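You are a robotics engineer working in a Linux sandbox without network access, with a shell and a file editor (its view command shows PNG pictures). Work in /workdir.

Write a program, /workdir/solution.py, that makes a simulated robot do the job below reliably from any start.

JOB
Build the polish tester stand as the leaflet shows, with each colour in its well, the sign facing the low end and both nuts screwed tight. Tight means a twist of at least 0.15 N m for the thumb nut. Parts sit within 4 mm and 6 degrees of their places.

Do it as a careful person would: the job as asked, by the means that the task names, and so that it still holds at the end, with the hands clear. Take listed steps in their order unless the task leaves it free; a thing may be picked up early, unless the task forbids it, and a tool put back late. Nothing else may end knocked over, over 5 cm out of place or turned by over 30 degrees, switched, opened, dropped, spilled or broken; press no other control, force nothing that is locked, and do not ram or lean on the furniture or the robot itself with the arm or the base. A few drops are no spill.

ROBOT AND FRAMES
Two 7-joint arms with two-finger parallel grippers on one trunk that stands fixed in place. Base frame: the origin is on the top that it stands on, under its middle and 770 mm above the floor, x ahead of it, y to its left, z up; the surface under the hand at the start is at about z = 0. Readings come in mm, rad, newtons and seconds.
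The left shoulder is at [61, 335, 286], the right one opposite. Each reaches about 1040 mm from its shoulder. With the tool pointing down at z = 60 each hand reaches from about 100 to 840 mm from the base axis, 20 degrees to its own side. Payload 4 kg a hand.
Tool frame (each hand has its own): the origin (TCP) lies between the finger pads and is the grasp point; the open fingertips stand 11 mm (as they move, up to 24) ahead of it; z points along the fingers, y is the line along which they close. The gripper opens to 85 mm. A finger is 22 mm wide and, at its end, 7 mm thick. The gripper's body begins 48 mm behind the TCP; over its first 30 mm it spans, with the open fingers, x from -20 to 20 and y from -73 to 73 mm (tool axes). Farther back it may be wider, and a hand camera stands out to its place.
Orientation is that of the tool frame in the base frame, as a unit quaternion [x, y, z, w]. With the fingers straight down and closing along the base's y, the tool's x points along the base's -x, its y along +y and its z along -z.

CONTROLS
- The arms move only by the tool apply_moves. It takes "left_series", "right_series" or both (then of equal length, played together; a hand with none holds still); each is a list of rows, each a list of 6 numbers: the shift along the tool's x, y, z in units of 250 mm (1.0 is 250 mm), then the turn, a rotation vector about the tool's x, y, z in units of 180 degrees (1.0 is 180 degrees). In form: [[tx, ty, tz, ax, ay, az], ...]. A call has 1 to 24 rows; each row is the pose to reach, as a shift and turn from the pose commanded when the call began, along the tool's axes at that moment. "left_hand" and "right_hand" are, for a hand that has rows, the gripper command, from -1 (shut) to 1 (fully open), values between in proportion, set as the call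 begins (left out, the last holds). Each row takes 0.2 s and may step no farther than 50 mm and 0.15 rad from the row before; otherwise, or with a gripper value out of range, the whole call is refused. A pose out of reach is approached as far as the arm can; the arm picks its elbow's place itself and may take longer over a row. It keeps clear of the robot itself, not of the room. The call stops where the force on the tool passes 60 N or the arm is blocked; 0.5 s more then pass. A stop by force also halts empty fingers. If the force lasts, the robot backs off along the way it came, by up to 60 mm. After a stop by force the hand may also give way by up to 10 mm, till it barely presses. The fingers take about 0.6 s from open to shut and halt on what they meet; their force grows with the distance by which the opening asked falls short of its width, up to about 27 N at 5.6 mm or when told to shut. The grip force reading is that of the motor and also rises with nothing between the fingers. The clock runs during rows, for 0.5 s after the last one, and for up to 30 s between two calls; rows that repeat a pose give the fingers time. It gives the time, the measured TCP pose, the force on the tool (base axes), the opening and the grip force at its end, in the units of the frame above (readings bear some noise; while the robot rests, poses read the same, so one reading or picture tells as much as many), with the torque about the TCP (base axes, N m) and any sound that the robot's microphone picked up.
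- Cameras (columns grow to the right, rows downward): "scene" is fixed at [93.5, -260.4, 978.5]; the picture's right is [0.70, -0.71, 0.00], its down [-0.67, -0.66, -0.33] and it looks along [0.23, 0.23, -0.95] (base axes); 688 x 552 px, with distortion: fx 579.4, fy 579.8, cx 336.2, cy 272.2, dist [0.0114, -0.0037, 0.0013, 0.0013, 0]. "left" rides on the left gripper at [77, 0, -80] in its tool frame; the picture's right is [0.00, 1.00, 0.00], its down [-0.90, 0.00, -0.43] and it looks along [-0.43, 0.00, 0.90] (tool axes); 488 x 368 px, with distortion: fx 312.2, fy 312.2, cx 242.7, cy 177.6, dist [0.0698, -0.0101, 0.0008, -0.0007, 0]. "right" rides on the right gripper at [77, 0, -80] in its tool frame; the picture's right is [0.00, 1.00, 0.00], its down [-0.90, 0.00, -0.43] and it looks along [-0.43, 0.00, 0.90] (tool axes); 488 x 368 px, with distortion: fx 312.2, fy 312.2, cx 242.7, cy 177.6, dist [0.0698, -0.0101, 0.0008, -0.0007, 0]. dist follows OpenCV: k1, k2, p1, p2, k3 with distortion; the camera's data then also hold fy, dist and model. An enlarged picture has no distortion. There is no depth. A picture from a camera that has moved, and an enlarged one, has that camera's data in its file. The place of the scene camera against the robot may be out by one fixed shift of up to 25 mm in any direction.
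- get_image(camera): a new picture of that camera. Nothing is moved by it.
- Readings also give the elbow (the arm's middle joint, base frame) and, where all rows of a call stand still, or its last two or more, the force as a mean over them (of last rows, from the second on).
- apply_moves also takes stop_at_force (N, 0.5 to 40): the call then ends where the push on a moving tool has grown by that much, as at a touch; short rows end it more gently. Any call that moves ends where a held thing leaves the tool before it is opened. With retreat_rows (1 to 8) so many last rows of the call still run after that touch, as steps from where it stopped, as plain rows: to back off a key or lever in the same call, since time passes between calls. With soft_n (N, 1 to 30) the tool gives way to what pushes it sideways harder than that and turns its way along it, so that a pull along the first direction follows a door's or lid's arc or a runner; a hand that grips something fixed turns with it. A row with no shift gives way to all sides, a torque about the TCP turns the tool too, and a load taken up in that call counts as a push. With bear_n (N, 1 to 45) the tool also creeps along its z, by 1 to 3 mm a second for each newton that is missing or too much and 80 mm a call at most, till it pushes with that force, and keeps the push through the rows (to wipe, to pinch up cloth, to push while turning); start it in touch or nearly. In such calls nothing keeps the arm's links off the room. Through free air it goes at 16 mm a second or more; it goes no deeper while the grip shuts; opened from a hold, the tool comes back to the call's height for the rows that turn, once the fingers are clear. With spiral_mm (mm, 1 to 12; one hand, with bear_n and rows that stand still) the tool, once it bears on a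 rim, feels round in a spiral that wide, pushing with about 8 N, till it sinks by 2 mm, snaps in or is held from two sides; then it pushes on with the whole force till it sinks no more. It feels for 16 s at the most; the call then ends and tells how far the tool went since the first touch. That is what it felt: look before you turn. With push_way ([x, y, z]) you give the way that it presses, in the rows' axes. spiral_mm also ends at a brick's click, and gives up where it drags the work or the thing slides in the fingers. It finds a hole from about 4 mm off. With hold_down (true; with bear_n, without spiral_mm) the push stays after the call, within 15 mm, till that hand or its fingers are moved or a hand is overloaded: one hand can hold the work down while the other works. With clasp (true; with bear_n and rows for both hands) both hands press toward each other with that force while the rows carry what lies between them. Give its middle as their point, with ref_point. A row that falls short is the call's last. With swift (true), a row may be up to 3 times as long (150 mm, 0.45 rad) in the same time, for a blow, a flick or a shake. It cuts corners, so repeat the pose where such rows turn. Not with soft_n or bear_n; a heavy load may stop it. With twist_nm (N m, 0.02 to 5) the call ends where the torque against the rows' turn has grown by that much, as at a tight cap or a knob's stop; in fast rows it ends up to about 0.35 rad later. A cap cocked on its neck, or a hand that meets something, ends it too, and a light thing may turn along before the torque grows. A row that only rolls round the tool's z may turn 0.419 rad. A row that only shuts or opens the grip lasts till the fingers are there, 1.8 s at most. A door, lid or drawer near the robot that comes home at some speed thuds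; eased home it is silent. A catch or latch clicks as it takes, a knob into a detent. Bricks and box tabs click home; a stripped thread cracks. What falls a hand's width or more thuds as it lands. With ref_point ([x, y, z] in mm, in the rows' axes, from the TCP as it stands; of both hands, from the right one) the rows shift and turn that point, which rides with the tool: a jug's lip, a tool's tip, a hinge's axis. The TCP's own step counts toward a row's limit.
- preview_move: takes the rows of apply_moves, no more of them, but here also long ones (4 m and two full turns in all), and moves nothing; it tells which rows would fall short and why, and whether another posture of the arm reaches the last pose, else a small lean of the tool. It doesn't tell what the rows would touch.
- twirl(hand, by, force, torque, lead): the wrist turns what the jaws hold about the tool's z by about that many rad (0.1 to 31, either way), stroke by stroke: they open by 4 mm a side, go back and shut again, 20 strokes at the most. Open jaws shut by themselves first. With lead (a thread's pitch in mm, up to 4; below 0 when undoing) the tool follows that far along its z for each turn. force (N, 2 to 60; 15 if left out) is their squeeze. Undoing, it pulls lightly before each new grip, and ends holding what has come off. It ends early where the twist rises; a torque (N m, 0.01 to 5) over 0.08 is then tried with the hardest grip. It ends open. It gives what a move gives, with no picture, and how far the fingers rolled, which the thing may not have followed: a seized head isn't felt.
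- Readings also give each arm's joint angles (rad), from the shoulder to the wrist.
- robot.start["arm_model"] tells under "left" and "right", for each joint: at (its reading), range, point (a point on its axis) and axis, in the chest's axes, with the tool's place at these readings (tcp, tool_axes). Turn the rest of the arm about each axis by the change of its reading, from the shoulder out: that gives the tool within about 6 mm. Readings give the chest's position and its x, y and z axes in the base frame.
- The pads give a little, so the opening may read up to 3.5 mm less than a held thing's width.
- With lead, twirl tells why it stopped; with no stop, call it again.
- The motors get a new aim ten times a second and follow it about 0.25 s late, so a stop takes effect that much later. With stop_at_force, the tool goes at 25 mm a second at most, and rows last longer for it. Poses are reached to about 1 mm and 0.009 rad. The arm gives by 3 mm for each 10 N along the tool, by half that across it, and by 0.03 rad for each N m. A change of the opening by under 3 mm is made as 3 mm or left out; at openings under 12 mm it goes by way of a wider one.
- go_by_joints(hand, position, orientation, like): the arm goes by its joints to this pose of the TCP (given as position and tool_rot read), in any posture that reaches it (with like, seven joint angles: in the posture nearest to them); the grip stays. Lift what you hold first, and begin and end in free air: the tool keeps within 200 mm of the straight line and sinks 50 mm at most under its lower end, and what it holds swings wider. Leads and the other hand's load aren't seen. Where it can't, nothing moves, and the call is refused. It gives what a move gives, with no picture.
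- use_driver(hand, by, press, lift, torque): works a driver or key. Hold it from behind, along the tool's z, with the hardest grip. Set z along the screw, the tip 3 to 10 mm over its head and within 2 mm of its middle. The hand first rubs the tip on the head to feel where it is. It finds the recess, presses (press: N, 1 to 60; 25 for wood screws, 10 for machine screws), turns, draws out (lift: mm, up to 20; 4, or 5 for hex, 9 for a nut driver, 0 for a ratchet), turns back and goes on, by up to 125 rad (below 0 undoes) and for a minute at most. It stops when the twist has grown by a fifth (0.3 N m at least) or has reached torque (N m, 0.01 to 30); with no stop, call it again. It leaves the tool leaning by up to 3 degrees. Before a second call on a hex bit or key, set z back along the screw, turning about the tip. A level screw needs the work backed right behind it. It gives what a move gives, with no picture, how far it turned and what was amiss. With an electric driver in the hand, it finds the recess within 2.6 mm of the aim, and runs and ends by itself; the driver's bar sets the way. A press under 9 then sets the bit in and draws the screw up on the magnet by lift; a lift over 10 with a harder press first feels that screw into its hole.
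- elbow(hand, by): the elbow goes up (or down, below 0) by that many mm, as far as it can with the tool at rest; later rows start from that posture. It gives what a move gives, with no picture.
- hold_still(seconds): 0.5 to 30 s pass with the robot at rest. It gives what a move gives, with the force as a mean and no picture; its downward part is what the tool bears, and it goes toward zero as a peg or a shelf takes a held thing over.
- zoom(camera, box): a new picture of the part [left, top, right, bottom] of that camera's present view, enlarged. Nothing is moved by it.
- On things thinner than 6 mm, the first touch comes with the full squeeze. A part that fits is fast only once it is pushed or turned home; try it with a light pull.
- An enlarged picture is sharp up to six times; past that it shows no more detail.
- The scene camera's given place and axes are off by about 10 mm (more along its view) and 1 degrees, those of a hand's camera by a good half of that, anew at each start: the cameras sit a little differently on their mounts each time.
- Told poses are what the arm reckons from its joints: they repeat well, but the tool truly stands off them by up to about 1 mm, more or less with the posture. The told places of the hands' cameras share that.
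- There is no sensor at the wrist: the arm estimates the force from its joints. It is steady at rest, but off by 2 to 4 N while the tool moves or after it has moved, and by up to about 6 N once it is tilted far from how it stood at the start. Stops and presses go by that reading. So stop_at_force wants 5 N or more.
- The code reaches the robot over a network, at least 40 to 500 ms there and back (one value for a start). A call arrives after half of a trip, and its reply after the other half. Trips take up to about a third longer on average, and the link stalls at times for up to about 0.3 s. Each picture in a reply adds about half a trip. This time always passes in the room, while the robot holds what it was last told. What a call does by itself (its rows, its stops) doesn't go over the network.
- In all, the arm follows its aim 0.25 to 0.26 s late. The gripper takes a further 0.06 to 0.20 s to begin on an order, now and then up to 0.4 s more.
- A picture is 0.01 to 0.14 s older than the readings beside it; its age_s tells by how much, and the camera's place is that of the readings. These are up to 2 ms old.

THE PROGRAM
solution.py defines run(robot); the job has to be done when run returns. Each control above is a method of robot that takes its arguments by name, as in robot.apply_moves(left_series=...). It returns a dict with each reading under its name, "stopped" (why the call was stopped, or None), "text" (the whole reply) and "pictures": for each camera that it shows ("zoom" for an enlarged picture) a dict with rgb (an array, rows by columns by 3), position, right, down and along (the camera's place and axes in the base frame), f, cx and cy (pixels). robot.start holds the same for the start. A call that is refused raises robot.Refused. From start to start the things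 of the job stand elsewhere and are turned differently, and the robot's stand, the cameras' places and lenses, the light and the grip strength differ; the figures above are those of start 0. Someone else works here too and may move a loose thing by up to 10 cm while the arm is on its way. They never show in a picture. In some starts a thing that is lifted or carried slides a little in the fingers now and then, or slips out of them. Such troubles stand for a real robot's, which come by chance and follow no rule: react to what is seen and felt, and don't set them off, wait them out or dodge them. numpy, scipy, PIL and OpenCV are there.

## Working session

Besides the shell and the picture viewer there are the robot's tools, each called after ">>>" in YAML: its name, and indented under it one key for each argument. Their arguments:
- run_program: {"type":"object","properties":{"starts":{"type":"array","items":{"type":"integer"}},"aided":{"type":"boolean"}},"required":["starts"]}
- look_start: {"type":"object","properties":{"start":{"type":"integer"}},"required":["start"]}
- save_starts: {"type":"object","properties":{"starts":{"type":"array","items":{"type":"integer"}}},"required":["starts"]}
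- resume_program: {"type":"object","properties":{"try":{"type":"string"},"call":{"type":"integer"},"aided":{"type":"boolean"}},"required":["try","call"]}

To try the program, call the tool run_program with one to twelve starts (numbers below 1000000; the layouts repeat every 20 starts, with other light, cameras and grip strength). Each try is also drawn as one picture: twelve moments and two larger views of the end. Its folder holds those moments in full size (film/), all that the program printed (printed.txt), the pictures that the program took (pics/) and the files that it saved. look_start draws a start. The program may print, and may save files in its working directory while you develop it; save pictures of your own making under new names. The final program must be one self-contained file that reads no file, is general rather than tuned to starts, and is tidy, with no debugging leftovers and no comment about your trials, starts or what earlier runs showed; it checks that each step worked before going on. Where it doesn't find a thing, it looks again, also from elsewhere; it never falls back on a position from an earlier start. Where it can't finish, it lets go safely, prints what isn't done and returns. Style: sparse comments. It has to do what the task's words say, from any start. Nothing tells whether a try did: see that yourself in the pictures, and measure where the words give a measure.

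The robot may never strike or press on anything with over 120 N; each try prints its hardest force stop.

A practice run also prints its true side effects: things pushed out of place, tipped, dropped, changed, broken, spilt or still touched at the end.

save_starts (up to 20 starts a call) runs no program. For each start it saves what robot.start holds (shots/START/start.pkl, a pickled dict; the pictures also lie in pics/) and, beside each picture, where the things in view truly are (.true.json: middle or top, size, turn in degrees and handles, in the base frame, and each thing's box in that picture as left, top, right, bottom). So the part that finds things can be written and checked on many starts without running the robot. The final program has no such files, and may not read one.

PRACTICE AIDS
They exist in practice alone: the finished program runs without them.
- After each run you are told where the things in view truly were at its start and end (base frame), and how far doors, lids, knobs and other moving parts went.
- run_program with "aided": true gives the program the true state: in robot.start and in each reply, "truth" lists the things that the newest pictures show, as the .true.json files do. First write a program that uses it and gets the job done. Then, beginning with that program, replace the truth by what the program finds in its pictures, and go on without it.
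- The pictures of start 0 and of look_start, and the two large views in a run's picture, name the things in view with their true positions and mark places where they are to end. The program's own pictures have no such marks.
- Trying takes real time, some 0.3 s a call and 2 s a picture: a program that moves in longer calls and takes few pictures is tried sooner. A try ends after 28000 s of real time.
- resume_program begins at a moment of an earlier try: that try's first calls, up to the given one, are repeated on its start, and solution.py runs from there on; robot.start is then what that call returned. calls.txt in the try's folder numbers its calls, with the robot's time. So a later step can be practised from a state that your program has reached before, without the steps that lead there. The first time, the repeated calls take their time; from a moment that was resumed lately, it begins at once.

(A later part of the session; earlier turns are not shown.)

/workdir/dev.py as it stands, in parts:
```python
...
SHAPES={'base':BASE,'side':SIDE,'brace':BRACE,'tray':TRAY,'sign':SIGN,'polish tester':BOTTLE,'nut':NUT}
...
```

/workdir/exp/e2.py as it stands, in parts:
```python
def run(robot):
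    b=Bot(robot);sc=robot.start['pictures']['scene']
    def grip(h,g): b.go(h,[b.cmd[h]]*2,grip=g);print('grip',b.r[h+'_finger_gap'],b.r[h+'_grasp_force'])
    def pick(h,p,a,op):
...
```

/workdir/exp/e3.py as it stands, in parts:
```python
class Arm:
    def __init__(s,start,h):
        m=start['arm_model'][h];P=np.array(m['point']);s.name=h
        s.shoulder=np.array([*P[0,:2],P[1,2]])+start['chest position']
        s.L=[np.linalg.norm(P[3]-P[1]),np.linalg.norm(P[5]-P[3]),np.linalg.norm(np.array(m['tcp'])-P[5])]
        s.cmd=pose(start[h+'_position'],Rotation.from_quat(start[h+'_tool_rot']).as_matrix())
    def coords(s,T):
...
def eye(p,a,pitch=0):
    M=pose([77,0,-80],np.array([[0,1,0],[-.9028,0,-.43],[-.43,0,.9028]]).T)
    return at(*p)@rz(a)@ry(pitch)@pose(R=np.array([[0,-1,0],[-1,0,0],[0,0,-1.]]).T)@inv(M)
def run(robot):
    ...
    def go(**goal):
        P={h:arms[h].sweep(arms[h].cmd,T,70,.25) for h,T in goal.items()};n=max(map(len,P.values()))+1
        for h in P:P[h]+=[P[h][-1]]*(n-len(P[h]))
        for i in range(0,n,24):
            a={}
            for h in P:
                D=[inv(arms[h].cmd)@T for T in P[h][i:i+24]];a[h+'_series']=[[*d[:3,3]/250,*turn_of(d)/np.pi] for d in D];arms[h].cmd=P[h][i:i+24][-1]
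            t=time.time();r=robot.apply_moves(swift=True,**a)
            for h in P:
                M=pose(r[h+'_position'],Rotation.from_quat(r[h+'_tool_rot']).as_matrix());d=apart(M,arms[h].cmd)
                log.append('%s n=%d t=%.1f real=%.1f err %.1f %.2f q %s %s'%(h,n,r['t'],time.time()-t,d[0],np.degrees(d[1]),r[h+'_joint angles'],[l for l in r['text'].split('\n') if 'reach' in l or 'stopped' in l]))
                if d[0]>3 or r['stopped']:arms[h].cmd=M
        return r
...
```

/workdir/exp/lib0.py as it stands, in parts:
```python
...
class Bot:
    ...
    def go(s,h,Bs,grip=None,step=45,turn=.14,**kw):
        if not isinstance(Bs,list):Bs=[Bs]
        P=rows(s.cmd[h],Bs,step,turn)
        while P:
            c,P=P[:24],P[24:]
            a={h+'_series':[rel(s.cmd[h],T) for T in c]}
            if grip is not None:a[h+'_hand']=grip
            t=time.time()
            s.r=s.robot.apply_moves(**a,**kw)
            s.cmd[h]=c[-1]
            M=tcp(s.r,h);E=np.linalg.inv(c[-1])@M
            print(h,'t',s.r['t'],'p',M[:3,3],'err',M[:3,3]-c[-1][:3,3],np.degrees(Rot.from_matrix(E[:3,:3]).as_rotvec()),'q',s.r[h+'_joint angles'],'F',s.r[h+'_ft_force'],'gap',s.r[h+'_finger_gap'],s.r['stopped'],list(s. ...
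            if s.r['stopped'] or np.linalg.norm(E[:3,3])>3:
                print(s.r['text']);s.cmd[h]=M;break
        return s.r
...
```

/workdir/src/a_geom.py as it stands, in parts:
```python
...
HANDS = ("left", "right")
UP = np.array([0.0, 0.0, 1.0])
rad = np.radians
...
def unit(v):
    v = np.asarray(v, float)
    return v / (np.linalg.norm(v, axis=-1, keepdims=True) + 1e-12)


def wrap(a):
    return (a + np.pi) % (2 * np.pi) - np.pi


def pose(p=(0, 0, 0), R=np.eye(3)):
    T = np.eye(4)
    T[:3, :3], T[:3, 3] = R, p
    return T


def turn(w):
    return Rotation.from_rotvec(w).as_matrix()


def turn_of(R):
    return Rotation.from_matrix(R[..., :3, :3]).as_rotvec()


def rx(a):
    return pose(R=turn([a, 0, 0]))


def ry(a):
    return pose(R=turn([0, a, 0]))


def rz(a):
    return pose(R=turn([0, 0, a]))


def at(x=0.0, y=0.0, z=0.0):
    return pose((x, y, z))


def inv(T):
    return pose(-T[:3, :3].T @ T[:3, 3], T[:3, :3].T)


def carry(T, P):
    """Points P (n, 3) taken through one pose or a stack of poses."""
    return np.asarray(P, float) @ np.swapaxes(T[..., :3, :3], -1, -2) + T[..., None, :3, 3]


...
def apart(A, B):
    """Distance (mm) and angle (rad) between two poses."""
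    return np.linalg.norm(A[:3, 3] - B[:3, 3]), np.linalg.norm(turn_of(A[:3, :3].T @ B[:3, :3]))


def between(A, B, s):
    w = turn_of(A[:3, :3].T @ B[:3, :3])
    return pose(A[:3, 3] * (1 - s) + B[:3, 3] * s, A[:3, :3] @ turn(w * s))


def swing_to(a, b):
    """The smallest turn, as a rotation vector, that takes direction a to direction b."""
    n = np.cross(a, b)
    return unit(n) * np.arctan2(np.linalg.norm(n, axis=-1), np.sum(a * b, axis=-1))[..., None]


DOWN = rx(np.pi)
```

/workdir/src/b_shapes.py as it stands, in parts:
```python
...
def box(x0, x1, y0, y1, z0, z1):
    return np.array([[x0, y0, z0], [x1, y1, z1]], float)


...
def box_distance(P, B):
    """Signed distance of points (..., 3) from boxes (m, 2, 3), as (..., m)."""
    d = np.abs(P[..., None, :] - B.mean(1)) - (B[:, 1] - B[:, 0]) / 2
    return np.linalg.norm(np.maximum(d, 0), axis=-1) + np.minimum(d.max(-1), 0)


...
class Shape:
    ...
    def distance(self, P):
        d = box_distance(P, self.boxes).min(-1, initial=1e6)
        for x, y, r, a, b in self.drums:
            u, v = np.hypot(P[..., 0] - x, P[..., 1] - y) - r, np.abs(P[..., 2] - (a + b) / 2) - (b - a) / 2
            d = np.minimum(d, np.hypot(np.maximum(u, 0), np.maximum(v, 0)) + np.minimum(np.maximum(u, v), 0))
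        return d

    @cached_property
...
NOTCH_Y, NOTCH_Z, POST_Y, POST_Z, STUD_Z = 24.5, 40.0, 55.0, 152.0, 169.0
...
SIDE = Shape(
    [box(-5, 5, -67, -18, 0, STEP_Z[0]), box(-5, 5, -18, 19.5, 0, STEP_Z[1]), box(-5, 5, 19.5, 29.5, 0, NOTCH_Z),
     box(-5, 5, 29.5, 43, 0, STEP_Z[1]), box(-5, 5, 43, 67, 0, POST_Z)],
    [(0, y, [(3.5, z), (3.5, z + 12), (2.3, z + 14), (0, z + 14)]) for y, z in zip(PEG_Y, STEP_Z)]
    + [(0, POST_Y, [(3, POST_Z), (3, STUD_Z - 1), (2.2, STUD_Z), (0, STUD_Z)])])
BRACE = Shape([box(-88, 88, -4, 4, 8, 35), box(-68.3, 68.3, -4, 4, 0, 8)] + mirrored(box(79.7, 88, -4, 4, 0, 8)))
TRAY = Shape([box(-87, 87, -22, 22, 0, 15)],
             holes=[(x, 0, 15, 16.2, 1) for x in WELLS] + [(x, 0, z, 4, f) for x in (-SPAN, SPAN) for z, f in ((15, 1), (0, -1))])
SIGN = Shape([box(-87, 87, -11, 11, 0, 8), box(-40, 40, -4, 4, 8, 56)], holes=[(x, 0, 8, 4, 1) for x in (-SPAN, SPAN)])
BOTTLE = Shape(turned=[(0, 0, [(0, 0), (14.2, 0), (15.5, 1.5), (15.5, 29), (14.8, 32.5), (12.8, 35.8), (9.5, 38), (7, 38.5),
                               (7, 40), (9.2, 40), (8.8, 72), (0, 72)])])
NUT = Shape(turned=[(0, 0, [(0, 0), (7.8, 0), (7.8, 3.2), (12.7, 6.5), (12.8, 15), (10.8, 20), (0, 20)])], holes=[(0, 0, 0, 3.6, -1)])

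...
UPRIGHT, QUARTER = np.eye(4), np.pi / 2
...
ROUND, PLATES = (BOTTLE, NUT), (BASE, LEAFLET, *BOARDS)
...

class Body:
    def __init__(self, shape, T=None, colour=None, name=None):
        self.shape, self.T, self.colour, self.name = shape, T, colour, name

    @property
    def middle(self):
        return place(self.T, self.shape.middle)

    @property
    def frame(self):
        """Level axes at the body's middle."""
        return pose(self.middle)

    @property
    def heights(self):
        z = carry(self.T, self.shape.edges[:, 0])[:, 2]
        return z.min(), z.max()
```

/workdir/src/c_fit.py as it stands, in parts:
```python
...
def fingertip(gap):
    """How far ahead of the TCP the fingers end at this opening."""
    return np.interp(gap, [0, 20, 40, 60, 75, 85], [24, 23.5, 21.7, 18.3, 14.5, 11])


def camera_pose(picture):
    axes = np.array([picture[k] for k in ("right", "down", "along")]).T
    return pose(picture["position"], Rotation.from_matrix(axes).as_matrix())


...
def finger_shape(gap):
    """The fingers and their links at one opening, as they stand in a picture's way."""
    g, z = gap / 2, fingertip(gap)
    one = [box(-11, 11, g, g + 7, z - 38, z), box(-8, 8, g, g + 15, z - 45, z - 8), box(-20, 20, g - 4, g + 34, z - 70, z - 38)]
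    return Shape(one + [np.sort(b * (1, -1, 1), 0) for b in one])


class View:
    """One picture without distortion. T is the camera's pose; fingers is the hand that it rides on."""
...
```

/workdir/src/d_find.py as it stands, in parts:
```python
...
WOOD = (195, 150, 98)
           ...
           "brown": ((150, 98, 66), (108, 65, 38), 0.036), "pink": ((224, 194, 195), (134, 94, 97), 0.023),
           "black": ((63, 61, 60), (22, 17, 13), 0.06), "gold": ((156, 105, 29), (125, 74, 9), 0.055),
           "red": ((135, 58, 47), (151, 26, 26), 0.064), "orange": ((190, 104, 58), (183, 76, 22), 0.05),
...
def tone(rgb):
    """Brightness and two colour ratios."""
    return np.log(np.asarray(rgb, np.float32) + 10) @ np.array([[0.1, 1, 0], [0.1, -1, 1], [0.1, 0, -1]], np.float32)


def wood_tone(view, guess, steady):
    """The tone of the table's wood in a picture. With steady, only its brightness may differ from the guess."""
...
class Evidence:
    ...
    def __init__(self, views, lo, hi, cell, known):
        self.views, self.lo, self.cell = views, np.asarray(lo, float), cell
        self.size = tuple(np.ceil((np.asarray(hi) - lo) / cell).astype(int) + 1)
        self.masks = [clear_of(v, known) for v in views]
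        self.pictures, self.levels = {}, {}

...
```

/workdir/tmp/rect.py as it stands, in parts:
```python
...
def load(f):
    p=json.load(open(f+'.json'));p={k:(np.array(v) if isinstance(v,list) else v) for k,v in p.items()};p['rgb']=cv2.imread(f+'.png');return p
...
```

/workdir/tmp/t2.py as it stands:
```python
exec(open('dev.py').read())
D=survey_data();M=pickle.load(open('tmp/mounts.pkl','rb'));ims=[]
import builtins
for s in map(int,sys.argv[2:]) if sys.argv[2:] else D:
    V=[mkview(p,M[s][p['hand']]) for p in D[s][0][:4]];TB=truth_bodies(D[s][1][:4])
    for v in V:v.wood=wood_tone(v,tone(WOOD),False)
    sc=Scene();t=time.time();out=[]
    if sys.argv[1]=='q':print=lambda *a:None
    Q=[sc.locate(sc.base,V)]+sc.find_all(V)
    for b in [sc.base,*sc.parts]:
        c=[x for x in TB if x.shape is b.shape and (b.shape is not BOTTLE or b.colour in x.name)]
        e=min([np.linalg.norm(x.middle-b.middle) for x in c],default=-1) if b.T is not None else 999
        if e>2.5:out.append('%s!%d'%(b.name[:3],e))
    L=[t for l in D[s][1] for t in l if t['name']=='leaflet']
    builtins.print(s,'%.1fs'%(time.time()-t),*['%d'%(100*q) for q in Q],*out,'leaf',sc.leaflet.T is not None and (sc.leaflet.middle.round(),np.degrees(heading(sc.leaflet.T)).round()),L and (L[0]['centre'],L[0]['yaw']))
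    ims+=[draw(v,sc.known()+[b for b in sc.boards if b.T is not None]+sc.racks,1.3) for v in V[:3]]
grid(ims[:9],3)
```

View /workdir/tmp/a.png

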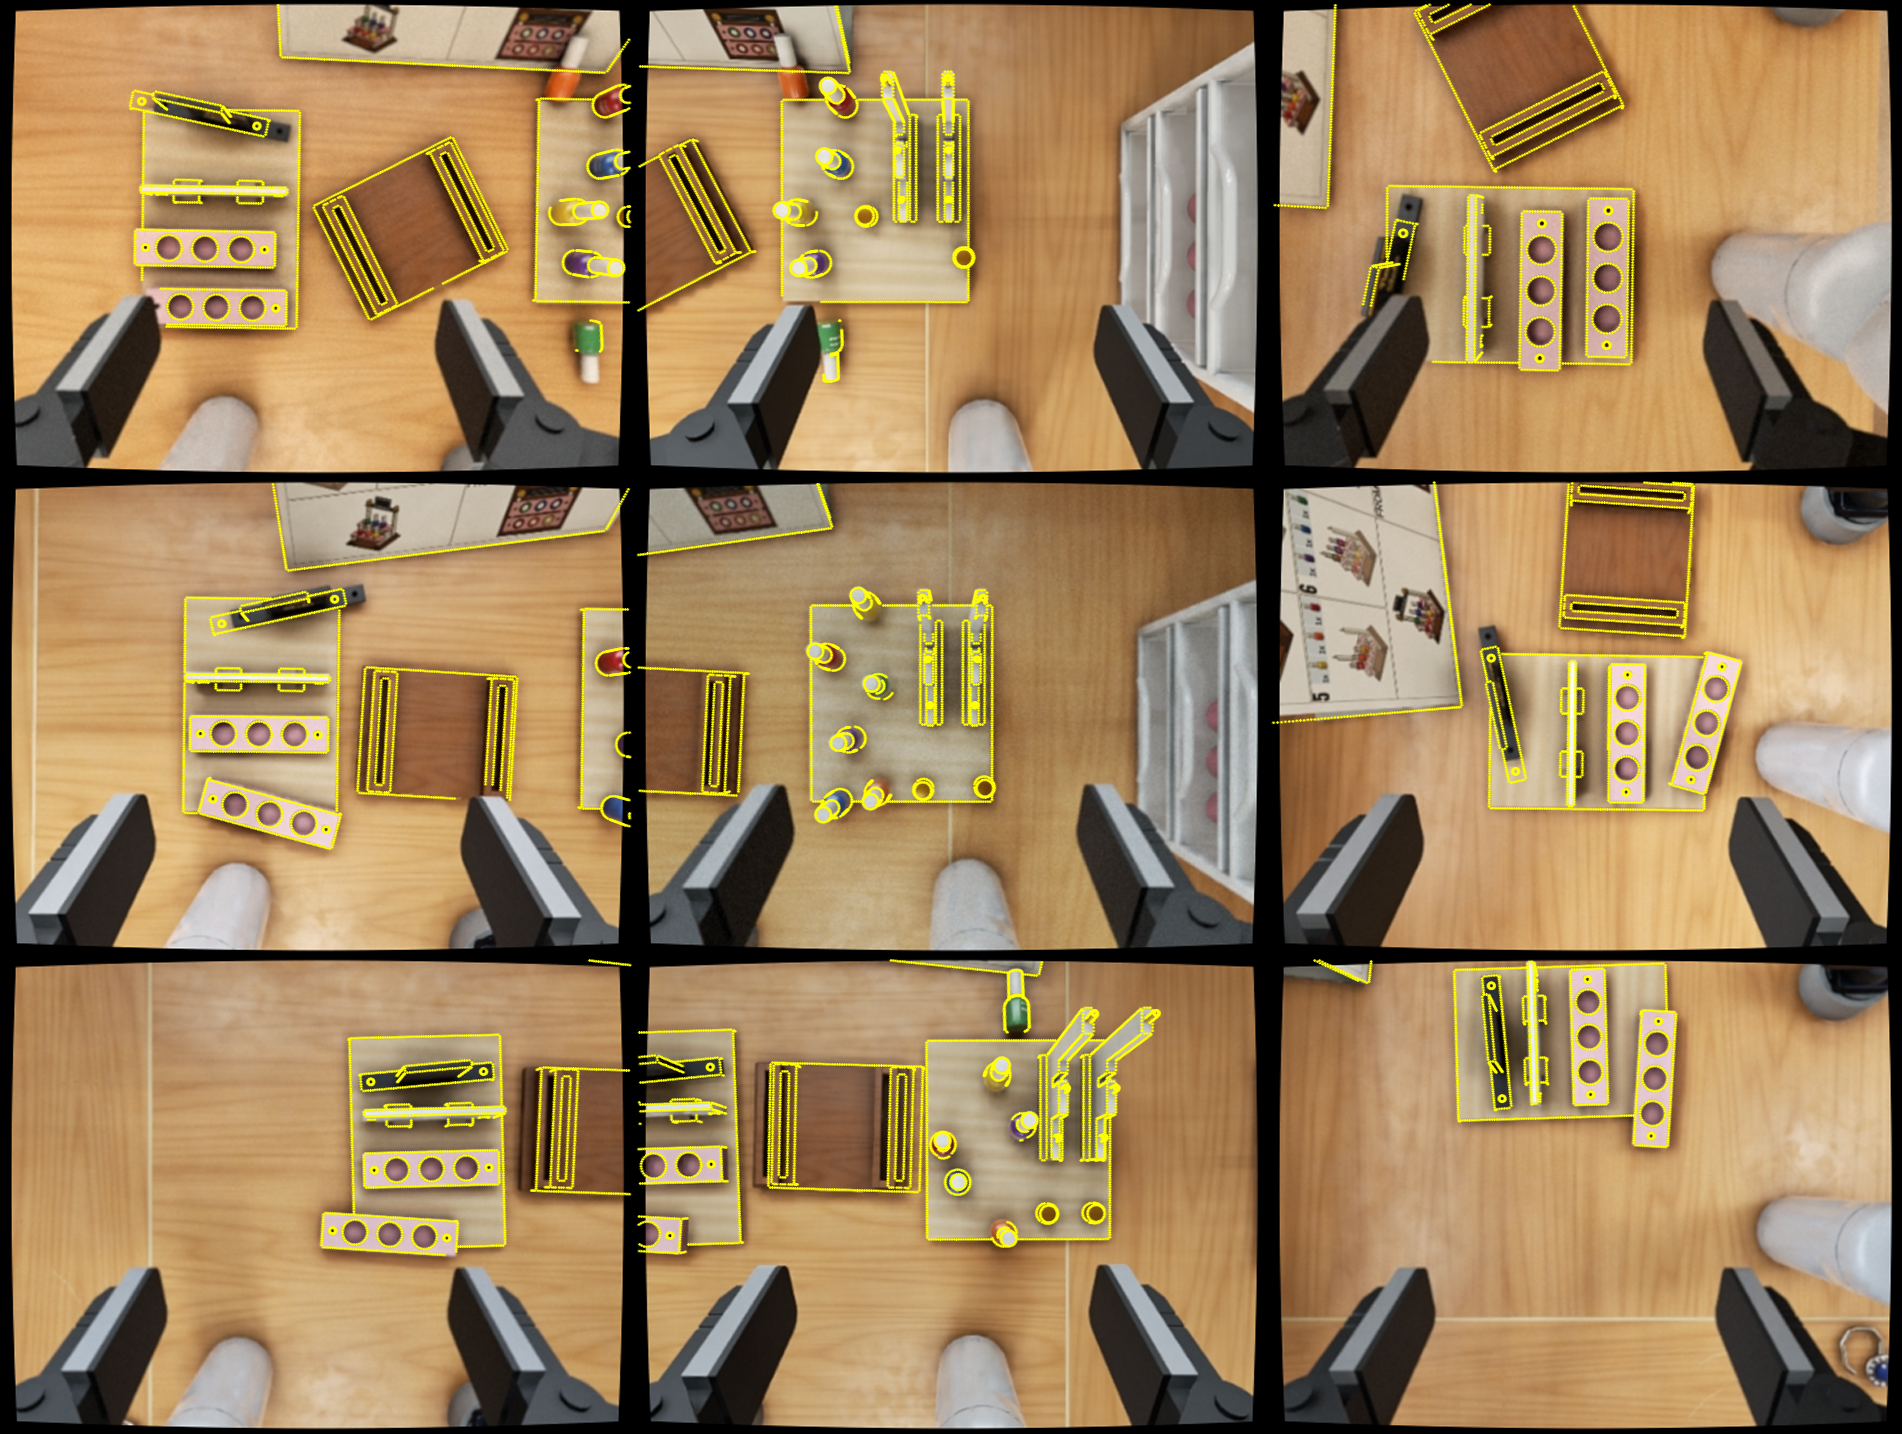

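```bash
cd /workdir
python - <<'E'
s=open('src/d_find.py').read()
s=s.replace('"black": ((63, 61, 60), (22, 17, 13), 0.06)','"black": ((92, 93, 95), (22, 18, 15), 0.055)')
open('src/d_find.py','w').write(s)
s=open('src/b_shapes.py').read()
s=s.replace('''        d = box_distance(P, self.boxes).min(-1, initial=1e6)
        for x, y, r, a, b in self.drums:
            u, v = np.hypot(P[..., 0] - x, P[..., 1] - y) - r, np.abs(P[..., 2] - (a + b) / 2) - (b - a) / 2
            d = np.minimum(d, np.hypot(np.maximum(u, 0), np.maximum(v, 0)) + np.minimum(np.maximum(u, v), 0))
        return d
''','''        x, y, r, a, b = self.drums.T
        u, v = np.hypot(P[..., :1] - x, P[..., 1:2] - y) - r, np.abs(P[..., 2:] - (a + b) / 2) - (b - a) / 2
        d = np.hypot(np.maximum(u, 0), np.maximum(v, 0)) + np.minimum(np.maximum(u, v), 0)
        return np.concatenate([box_distance(P, self.boxes), d], -1).min(-1)
''').replace("box(-40, 40, -4, 4, 8, 56)","box(-40.2, 40.2, -4, 4, 8, 56)").replace("(7.8, 3.2), (12.7, 6.5), (12.8, 15), (10.8, 20), (0, 20)])], holes=[(0, 0, 0, 3.6, -1)])","(7.8, 3), (12.6, 6), (12.8, 15), (10.8, 19.5), (0, 19.5)])], holes=[(0, 0, 0, 3.8, -1)])")
s=s.replace('''class Body:
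''','''def nearest_twin(shape, T, like):
    """Of the poses that look the same as T, the one nearest to another."""
    M = T[:3, :3].T @ like[:3, :3]
    a = np.arctan2(M[1, 0] - M[0, 1], M[0, 0] + M[1, 1])
    return T if shape is SIDE else T @ rz(a if shape in ROUND else np.pi * (abs(a) > QUARTER))


class Body:
''')
open('src/b_shapes.py','w').write(s)
E
cat > src/f_arm.py <<'E'


# ---------------------------------------------------------------- the arms

class Setback(Exception):
    """A step failed in a way that another attempt may mend."""


@lru_cache
def hand_balls(gap, shut):
    """Balls (x, y, z, radius) that cover the hand: its fingers open to gap, reaching as far as they do at width shut."""
    g, tip, own = gap / 2, fingertip(shut), fingertip(gap)
    joint, knuckle = np.array([g + 25.5, own - 51]), np.array([np.interp(gap, [0, 40, 85], [55, 61, 62]), np.interp(gap, [0, 85], [-63, -87])])
    finger = [(x, g + 3.5, tip - 3.5 - d, 3.5) for x in (-7.5, 0, 7.5) for d in (0, 7, 15, 24, 33)]
    finger += [(x, g + 10, own - d, 5) for x in (-4, 4) for d in (14, 22, 30, 37)]
    finger += [(x, g + y, own - d, 6.5) for x in (-8, 8) for y, d in ((9, 44), (17, 45))]
    finger += [(x, *p, 8) for x in (-7, 7) for p in np.linspace(joint, knuckle, 4)]
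    finger += [(x, *p, 6) for x in (-14, 14) for p in np.linspace((g + 8, own - 46), (13, -72), 3)]
    body = [(0, y, -68, 20) for y in (-16, 0, 16)] + [(0, y, -92, 25) for y in (-22, 22)] + [(-46, y, z, 19) for y in (-6, 6) for z in (-88, -104)]
    body += [(77, 0, -84, 21), (55, 0, -95, 12), (0, 0, -120, 42), (55, -25, -170, 32), (55, 25, -170, 32)]
    body += [(0, 0, z, 48) for z in (-160, -200, -240, -280, -315)]
    return np.array(finger + [(x, -y, z, r) for x, y, z, r in finger] + body, float)


def paced(poses, step, swing):
    """Rows along a path, none longer than step (mm) or swing (rad), easing in and out."""
    u = np.r_[0, np.cumsum([max(d / step, w / swing) for d, w in map(apart, poses, poses[1:])])]
    weights = np.r_[0.5, np.ones(int(np.ceil(u[-1] - 1))), 0.5] if u[-1] > 0.5 else np.ones(1)
    at_rows = np.interp(np.cumsum(weights) / weights.sum() * u[-1], u + 1e-9 * np.arange(len(u)), np.arange(len(u)))
    return [between(poses[k], poses[k + 1], s - k) for s in at_rows for k in [min(int(s), len(u) - 2)]]


class Arm:
    def __init__(self, robot, hand):
        self.robot, self.hand, self.side = robot, hand, 1 if hand == "left" else -1
        model = robot.start["arm_model"][hand]
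        P = np.array(model["point"], float)
        self.shoulder = np.r_[P[0, :2], P[1, 2]] + robot.start["chest position"]
        self.upper, self.fore, self.tool = (np.linalg.norm(b - a) for a, b in ((P[1], P[3]), (P[3], P[5]), (P[5], model["tcp"])))
        self.signs = np.array([-self.side, 1, self.side, 1, self.side, 1, self.side])
        self.held = self.grasp = None
        self.note(robot.start)
        picture = robot.start["pictures"][hand]
        self.camera = inv(self.T) @ camera_pose(picture)
        self.lens = picture["f"], np.array([picture["cx"], picture["cy"]]), np.array(picture["rgb"].shape[1::-1])
        self.mount, self.wood = np.eye(4), None

    def note(self, reply):
        read = lambda name: np.array(reply[self.hand + "_" + name], float)
        self.T = pose(read("position"), Rotation.from_quat(read("tool_rot")).as_matrix())
        self.joints, self.gap = read("joint angles") * self.signs, float(read("finger_gap"))
        self.force, self.torque = read("ft_force"), read("torque")
        self.carry_along()
        return reply

    def carry_along(self):
        if self.held:
            self.held.T = self.T @ self.grasp

    # ---- kinematics, with the elbow up

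    def solve(self, T):
        """Joint angles for a pose or a stack of them, and how far (rad) they are from the nearest limit."""
        w = T[..., :3, 3] - self.tool * T[..., :3, 2] - self.shoulder
        a1, r = np.arctan2(w[..., 1], w[..., 0]), np.hypot(w[..., 0], w[..., 1])
        a4 = np.arccos(np.clip((r ** 2 + w[..., 2] ** 2 - self.upper ** 2 - self.fore ** 2) / (2 * self.upper * self.fore), -1, 1))
        a2 = np.arctan2(r, w[..., 2]) - np.arctan2(self.fore * np.sin(a4), self.upper + self.fore * np.cos(a4))
        c, s, C, S = np.cos(a1), np.sin(a1), np.cos(a2 + a4), np.sin(a2 + a4)
        forearm = np.stack([c * C, s * C, -S, -s, c, 0 * c, c * S, s * S, C], -1).reshape(*a1.shape, 3, 3)
        R = forearm @ T[..., :3, :3]
        a5, a6, a7 = np.arctan2(R[..., 1, 2], R[..., 0, 2]), np.arccos(np.clip(R[..., 2, 2], -1, 1)), np.arctan2(-R[..., 2, 1], R[..., 2, 0])
        slack = np.min([2.1 - abs(a1), 2.1 - abs(a2), 2.49 - a4, a4 - 0.3, 2.4 - abs(a5), 2.0 - a6, a6 - 0.25, 2.92 - abs(a7)], 0)
        return np.stack([a1, a2, 0 * a1, a4, a5, a6, a7], -1), slack

    def forward(self, a):
        return (at(*self.shoulder) @ rz(a[0]) @ ry(a[1]) @ at(z=self.upper) @ ry(a[3]) @ at(z=self.fore)
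                @ rz(a[4]) @ ry(a[5]) @ rz(a[6] + np.pi) @ at(z=self.tool))

    def sweep(self, A, B):
        """A path between two poses on which every joint turns evenly and the height changes evenly."""
        a, b = self.solve(A)[0], self.solve(B)[0]
        a[6] = self.joints[6] + wrap(a[6] - self.joints[6])
        s = np.linspace(0, 1, 4 + int(4 * np.abs(b - a).max()))
        path = [self.forward(a + (b - a) * t) for t in s]
        for T, t in zip(path, s):
            T[2, 3] = max(T[2, 3] - 40, A[2, 3] * (1 - t) + B[2, 3] * t)
        return [A, *path[1:-1], B]

    # ---- moving

    def play(self, rows, gap=None, **options):
        """Runs through poses, given as they would be read. Returns why it stopped early, if it did."""
        for k in range(0, len(rows), 24):
            steps = [inv(self.T) @ T for T in rows[k:k + 24]]
            call = {self.hand + "_series": [np.r_[D[:3, 3] / 250, turn_of(D) / np.pi].tolist() for D in steps]}
            if gap is not None and k == 0:
                call[self.hand + "_hand"] = float(np.clip(gap / 42.6 - 1, -1, 1))
            reply = self.note(self.robot.apply_moves(**call, **options))
            if self.held and self.gap < self.width - 5:
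                self.held, part = None, self.held
                part.lost = True
                raise Setback(f"the {part.name} slipped out")
            distance, angle = apart(self.T, rows[k:k + 24][-1])
            if reply["stopped"] or distance > 6 or angle > 0.05:
                return reply["stopped"] or "out of reach"
        return None

    def go(self, *legs, gap=None, brisk=False):
        """Moves along paths one after another; a path is a pose or a list of poses."""
        pace, rows = (70, 0.25) if brisk and not self.held else (44, 0.135), []
        for leg in legs:
            path = [rows[-1] if rows else self.T, *(leg if isinstance(leg, list) else [leg])]
            if not rows or np.dot(apart(path[0], path[-1]), (1, 100)) > 0.5:
                rows += paced(path, *pace)
        why = self.play(rows + rows[-1:], gap, **({"swift": True} if pace[0] > 50 else {}))
        if why:
            raise Setback(f"the {self.hand} arm stopped: {why}")

    def feel(self, T, force=7.0, step=5.0):
        """Moves straight to a pose unless something is in the way. Returns whether something was."""
        n = int(np.clip(np.ceil(apart(self.T, T)[0] / step), 1, 24))
        return bool(self.play([between(self.T, T, (k + 1) / n) for k in range(n)], stop_at_force=force))

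    def grip(self, gap):
        self.play([self.T], gap)

    def lift_elbow(self):
        self.note(self.robot.elbow(hand=self.hand, by=300))

    # ---- looking

    def look(self, points=None, margin=12.0):
        """A picture of everything in view, or an enlarged one of some points with a margin (mm) round them."""
        f, centre, size = self.lens
        lo, hi = np.zeros(2), size.astype(float)
        if points is not None:
            Q = carry(inv(self.T @ self.camera @ self.mount), points)
            uv, pad = f * Q[:, :2] / np.maximum(Q[:, 2:], 20) + centre, f * margin / np.maximum(Q[:, 2:], 20)
            a, b = np.clip((uv - pad).min(0), 0, size), np.clip((uv + pad).max(0), 0, size)
            half = size / 2 * np.clip(((b - a) / size).max(), 0.2, 1)
            middle = np.clip((a + b) / 2, half, size - half)
            lo, hi = middle - half, middle + half
        picture = self.robot.zoom(camera=self.hand, box=[int(round(v)) for v in (*lo, *hi)])["pictures"]["zoom"]
        self.T = camera_pose(picture) @ inv(self.camera)
        self.carry_along()
        view = View(picture, self.mount, Body(finger_shape(round(self.gap)), self.T))
        view.arm, view.wood = self, wood_tone(view, tone(WOOD) if self.wood is None else self.wood, self.wood is not None)
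        if self.wood is None:
            self.wood = view.wood
        return view

    def viewpoint(self, eye, target, roll, aim=-0.1):
        """The tool pose that puts the camera at eye with the target aim (rad) below its axis and heading roll at the picture's top."""
        along = unit(np.subtract(target, eye))
        R = turn(swing_to(-UP, along)) @ (rz(roll) @ rz(-QUARTER) @ DOWN @ rx(aim))[:3, :3]
        return pose(eye, R) @ inv(self.camera @ self.mount)
E
cat > src/g_plan.py <<'E'


# ---------------------------------------------------------------- choosing grips

BACK = 40.0          # the hand comes and goes along its fingers from this far
PLAY = 14.0          # the fingers open this much wider than what they take

# Where a part may be taken: a point between the pads, the closing axis, the width there,
# how far the fingertips may reach past the point (best first) and a price.
X, Y = np.eye(3)[:2]
HOLDS = {SIDE: [((0, POST_Y, 134), X, 10, [17], 0), ((0, 0, 54), X, 10, [8], 0.8), ((0, POST_Y, 100), Y, 24, [3, -3], 1.5)],
         BRACE: [((x, 0, 22), Y, 8, [13], abs(x) / 80) for x in (0, -16, 16)],
         TRAY: [((x, 0, 7.5), Y, 44, [5, 2], abs(x) / 60) for x in (0, -22, 22)],
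         SIGN: [((0, 0, 38), Y, 8, [14], 0), ((0, 0, 28), X, 80.4, [6, 3, -3], 1.5)],
         BOTTLE: [((0, 0, 58), Y, 18, [12, 5], 0), ((0, 0, 19), Y, 31, [10, 4], 0.7)],
         NUT: [((0, 0, 11), Y, 25.5, [4, 1, -2], 0)]}


def opening(width):
    return min(width + PLAY, 85.0)


@lru_cache
def grips_of(shape):
    """Tool poses in the part's frame, their widths and their prices."""
    grips = []
    for point, axis, width, depths, price in HOLDS[shape]:
        shut, wide = hand_balls(width + 1.6, width), hand_balls(opening(width), width)
        for rank, depth in enumerate(depths):
            for y in (axis, -axis):
                for a in rad(np.arange(-180, 180, 15)):
                    z = turn(y * a) @ -UP
                    G = pose(point + z * (depth - fingertip(width)), np.c_[np.cross(y, z), y, z])
                    if all((shape.distance(carry(G @ at(z=-back), B[:, :3])) - B[:, 3]).min() > 0.3
                           for B, back in ((shut, 0), (wide, 0), (wide, 15))):
                        camera_behind = shape is SIDE and G[1, 0] > 0.5
                        grips.append((G, width, price + 0.25 * rank + 0.3 * abs(a) + 0.6 * camera_behind))
    return tuple(np.array(column) for column in zip(*grips))


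def clearance(P, radii, bodies):
    """How far balls at points P (..., 3) keep from the table and from the bodies."""
    radii = np.broadcast_to(radii, P.shape[:-1]).ravel()
    P = P.reshape(-1, 3)
    least = min((P[:, 2] - radii).min(), 60.0)
    for body in bodies:
        near = np.linalg.norm(P - body.middle, axis=1) - radii < body.shape.radius + least
        if near.any():
            least = min(least, (body.shape.distance(carry(inv(body.T), P[near])) - radii[near]).min())
    return least


def room_for(arm, poses, gap, width, bodies):
    """How far the hand and the forearm keep from everything at these poses. The bulky parts must keep 3 mm more."""
    poses, B = np.array(poses), hand_balls(gap, width)
    a = arm.solve(poses)[0]
    elbow = arm.shoulder + arm.upper * np.c_[np.cos(a[:, 0]) * np.sin(a[:, 1]), np.sin(a[:, 0]) * np.sin(a[:, 1]), np.cos(a[:, 1])]
    wrist = poses[:, :3, 3] - arm.tool * poses[:, :3, 2]
    P = np.concatenate([carry(poses, B[:, :3]), np.linspace(wrist, elbow, 6, axis=1)], 1)
    return clearance(P, np.r_[B[:, 3] + 3 * (B[:, 3] > 10), np.full(6, 55)], bodies)


def stations(T):
    """The poses that a hand passes as it takes a thing or leaves it."""
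    return np.array([T, T @ at(z=-BACK), at(z=45) @ T, T @ at(z=-BACK / 2), at(z=20) @ T, at(z=90) @ T, at(z=50) @ T @ at(z=-BACK)])


def twins(shape, T):
    """Poses that look the same as T, as far as they offer other grips."""
    if shape not in ROUND:
        return [T] if shape in (SIDE, SIGN) else [T, T @ rz(np.pi)]
    if abs(T[2, 2]) > 0.95:
        return [T @ rz(a) for a in rad(np.arange(0, 180, 15))]
    return [T @ rz(np.arctan2(T[2, 1], T[2, 0]))]


class Leg:
    """One pick and place: the part is taken at start and left at end, which is its seat or a spot on the table."""

    def __init__(self, arm, G, width, start, end, final, price):
        self.arm, self.G, self.width, self.start, self.end, self.final, self.price = arm, G, width, start, end, final, price


def plan(arms, shape, source, seat, spots, bodies, allowed=None):
    """The first leg of the cheapest way from source to seat, which may lead over one or two of the spots. None if there is no way."""
    G, widths, prices = grips_of(shape)
    groups = [twins(shape, source), twins(shape, seat) if seat is not None else []] + [twins(shape, T) for T in spots]
    owner = np.concatenate([[k] * len(group) for k, group in enumerate(groups)]).astype(int)
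    placings = np.array([T for group in groups for T in group])
    tools = placings[None] @ G[:, None]
    B = hand_balls(40.0, 20.0)[-24:]
    lowest = (tools[..., 2, :3] @ B[:, :3].T - B[:, 3]).min(-1) + tools[..., 2, 3]
    tilt = np.arccos(np.clip(-tools[..., 2, 2], -1, 1))
    cost = []
    for arm in arms:
        slack = np.min([arm.solve(T)[1] for T in (tools, tools @ at(z=-BACK), at(z=45) @ tools)], 0)
        cost.append(np.where((slack > 0) & (lowest > 3) & (tilt < 1.6), tilt ** 2 + 0.6 * tilt + 0.06 / (np.abs(slack) + 0.04), np.inf))
    cost = np.array(cost)
    if allowed is not None:
        cost[:, :, owner == 1] += np.where(allowed(G), 0, np.inf)[:, None]
    price = prices + np.array([[0.0 if arm.working else 0.15] for arm in arms])
    checked = np.zeros(cost.shape, bool)
    for _ in range(900):
        total, stops = cheapest(cost, owner, price, len(groups))
        if not np.isfinite(total):
            return None
        fresh = [s for s in stops if not checked[s]]
        if not fresh:
            (h, g, start), (_, _, end) = stops[:2]
            return Leg(arms[h], G[g], widths[g], placings[start], placings[end], owner[end] == 1, total)
        for h, g, k in fresh:
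            room = room_for(arms[h], stations(tools[g, k]), opening(widths[g]), widths[g], bodies)
            cost[h, g, k] += 1.2 / room if room > 0.8 else np.inf
            checked[h, g, k] = True
    return None


def cheapest(cost, owner, price, count):
    """The cheapest chain of grips from group 0 to group 1 of the placings, as (price, [(hand, grip, placing), ...])."""
    flat, price = cost.reshape(-1, cost.shape[2]), price.ravel()
    reach, trail, best = np.r_[0, np.full(count - 1, np.inf)], [[] for _ in range(count)], (np.inf, [])
    for _ in range(3 if count > 2 else 1):
        taking = flat + reach[owner]
        taken = taking.argmin(1)
        leaving = (taking.min(1) + price)[:, None] + flat
        grip, value = leaving.argmin(0), leaving.min(0)
        reach, before, trail = np.full(count, np.inf), trail, [[] for _ in range(count)]
        for k in np.argsort(-value):
            if np.isfinite(value[k]) and owner[k] > 0:
                hand, g = divmod(grip[k], cost.shape[1])
                reach[owner[k]] = value[k]
                trail[owner[k]] = before[owner[taken[grip[k]]]] + [(hand, g, taken[grip[k]]), (hand, g, k)]
        best = min(best, (reach[1], trail[1]), key=lambda way: way[0])
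        reach[1] = np.inf
        reach += 2.0
    return best
E
cat > tmp/t4.py <<'E'
exec(open('dev.py').read())
for n,S in SHAPES.items():
    if S in HOLDS:
        t=time.time();G,w,p=grips_of(S);print(n,len(G),'%.2fs'%(time.time()-t),{(float(x)):sorted({int(round(np.degrees(np.arccos(np.clip(-g[2,2],-1,1))))) for g in G[w==x]}) for x in set(w)})
class R:start=pickle.load(open('shots/0/start.pkl','rb'))
for h in HANDS:
    a=Arm(R,h);q,s=a.solve(a.T);print(q,s,a.joints,apart(a.forward(q),a.T),a.camera.round(4).tolist())
E
python tmp/t4.py
```

```text
side 125 0.05s {24.0: [0, 15, 30, 45, 60, 75, 90, 105, 120, 135, 150], 10.0: [0, 15, 30, 45, 60, 75, 90, 105, 120, 135, 165, 180]}
brace 86 0.03s {8.0: [0, 15, 30, 45, 60, 135, 150, 165, 180]}
tray 196 0.04s {44.0: [0, 15, 30, 45, 60, 90, 120, 135, 150, 165, 180]}
sign 126 0.03s {8.0: [0, 15, 30, 45, 60, 75, 90], 80.4: [0, 15, 30, 45, 60, 75, 90, 105, 120]}
polish tester 168 0.04s {18.0: [0, 15, 30, 45, 60, 75, 90, 105, 120, 135], 31.0: [0, 15, 30, 45, 60, 75, 90, 105, 120, 135, 150, 165, 180]}
nut 144 0.03s {25.5: [0, 15, 30, 45, 60, 75, 90, 105, 120, 135, 150, 165, 180]}
[-0.49  0.58 -0.    1.08  0.    1.48  2.65] 0.27094747350292625 [-0.27  0.62 -0.45  1.07  0.25  1.5   2.48] (np.float64(1.214175959108492e-13), np.float64(1.7737316531701449e-16)) [[0.0013, -0.9028, -0.43, 76.5002], [1.0, 0.0014, 0.0, 0.047], [0.0006, -0.43, 0.9028, -80.0], [0.0, 0.0, 0.0, 1.0]]
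[ 0.03  0.18  0.    1.65 -0.    1.3  -3.11] -0.19466314067282964 [-0.89  0.66  1.6   1.62 -0.66  1.55 -2.4 ] (np.float64(0.0), np.float64(1.462882573603936e-16)) [[0.0006, -0.9028, -0.4301, 76.4394], [1.0, 0.0007, -0.0, 0.6], [0.0003, -0.4301, 0.9028, -80.353], [0.0, 0.0, 0.0, 1.0]]
```

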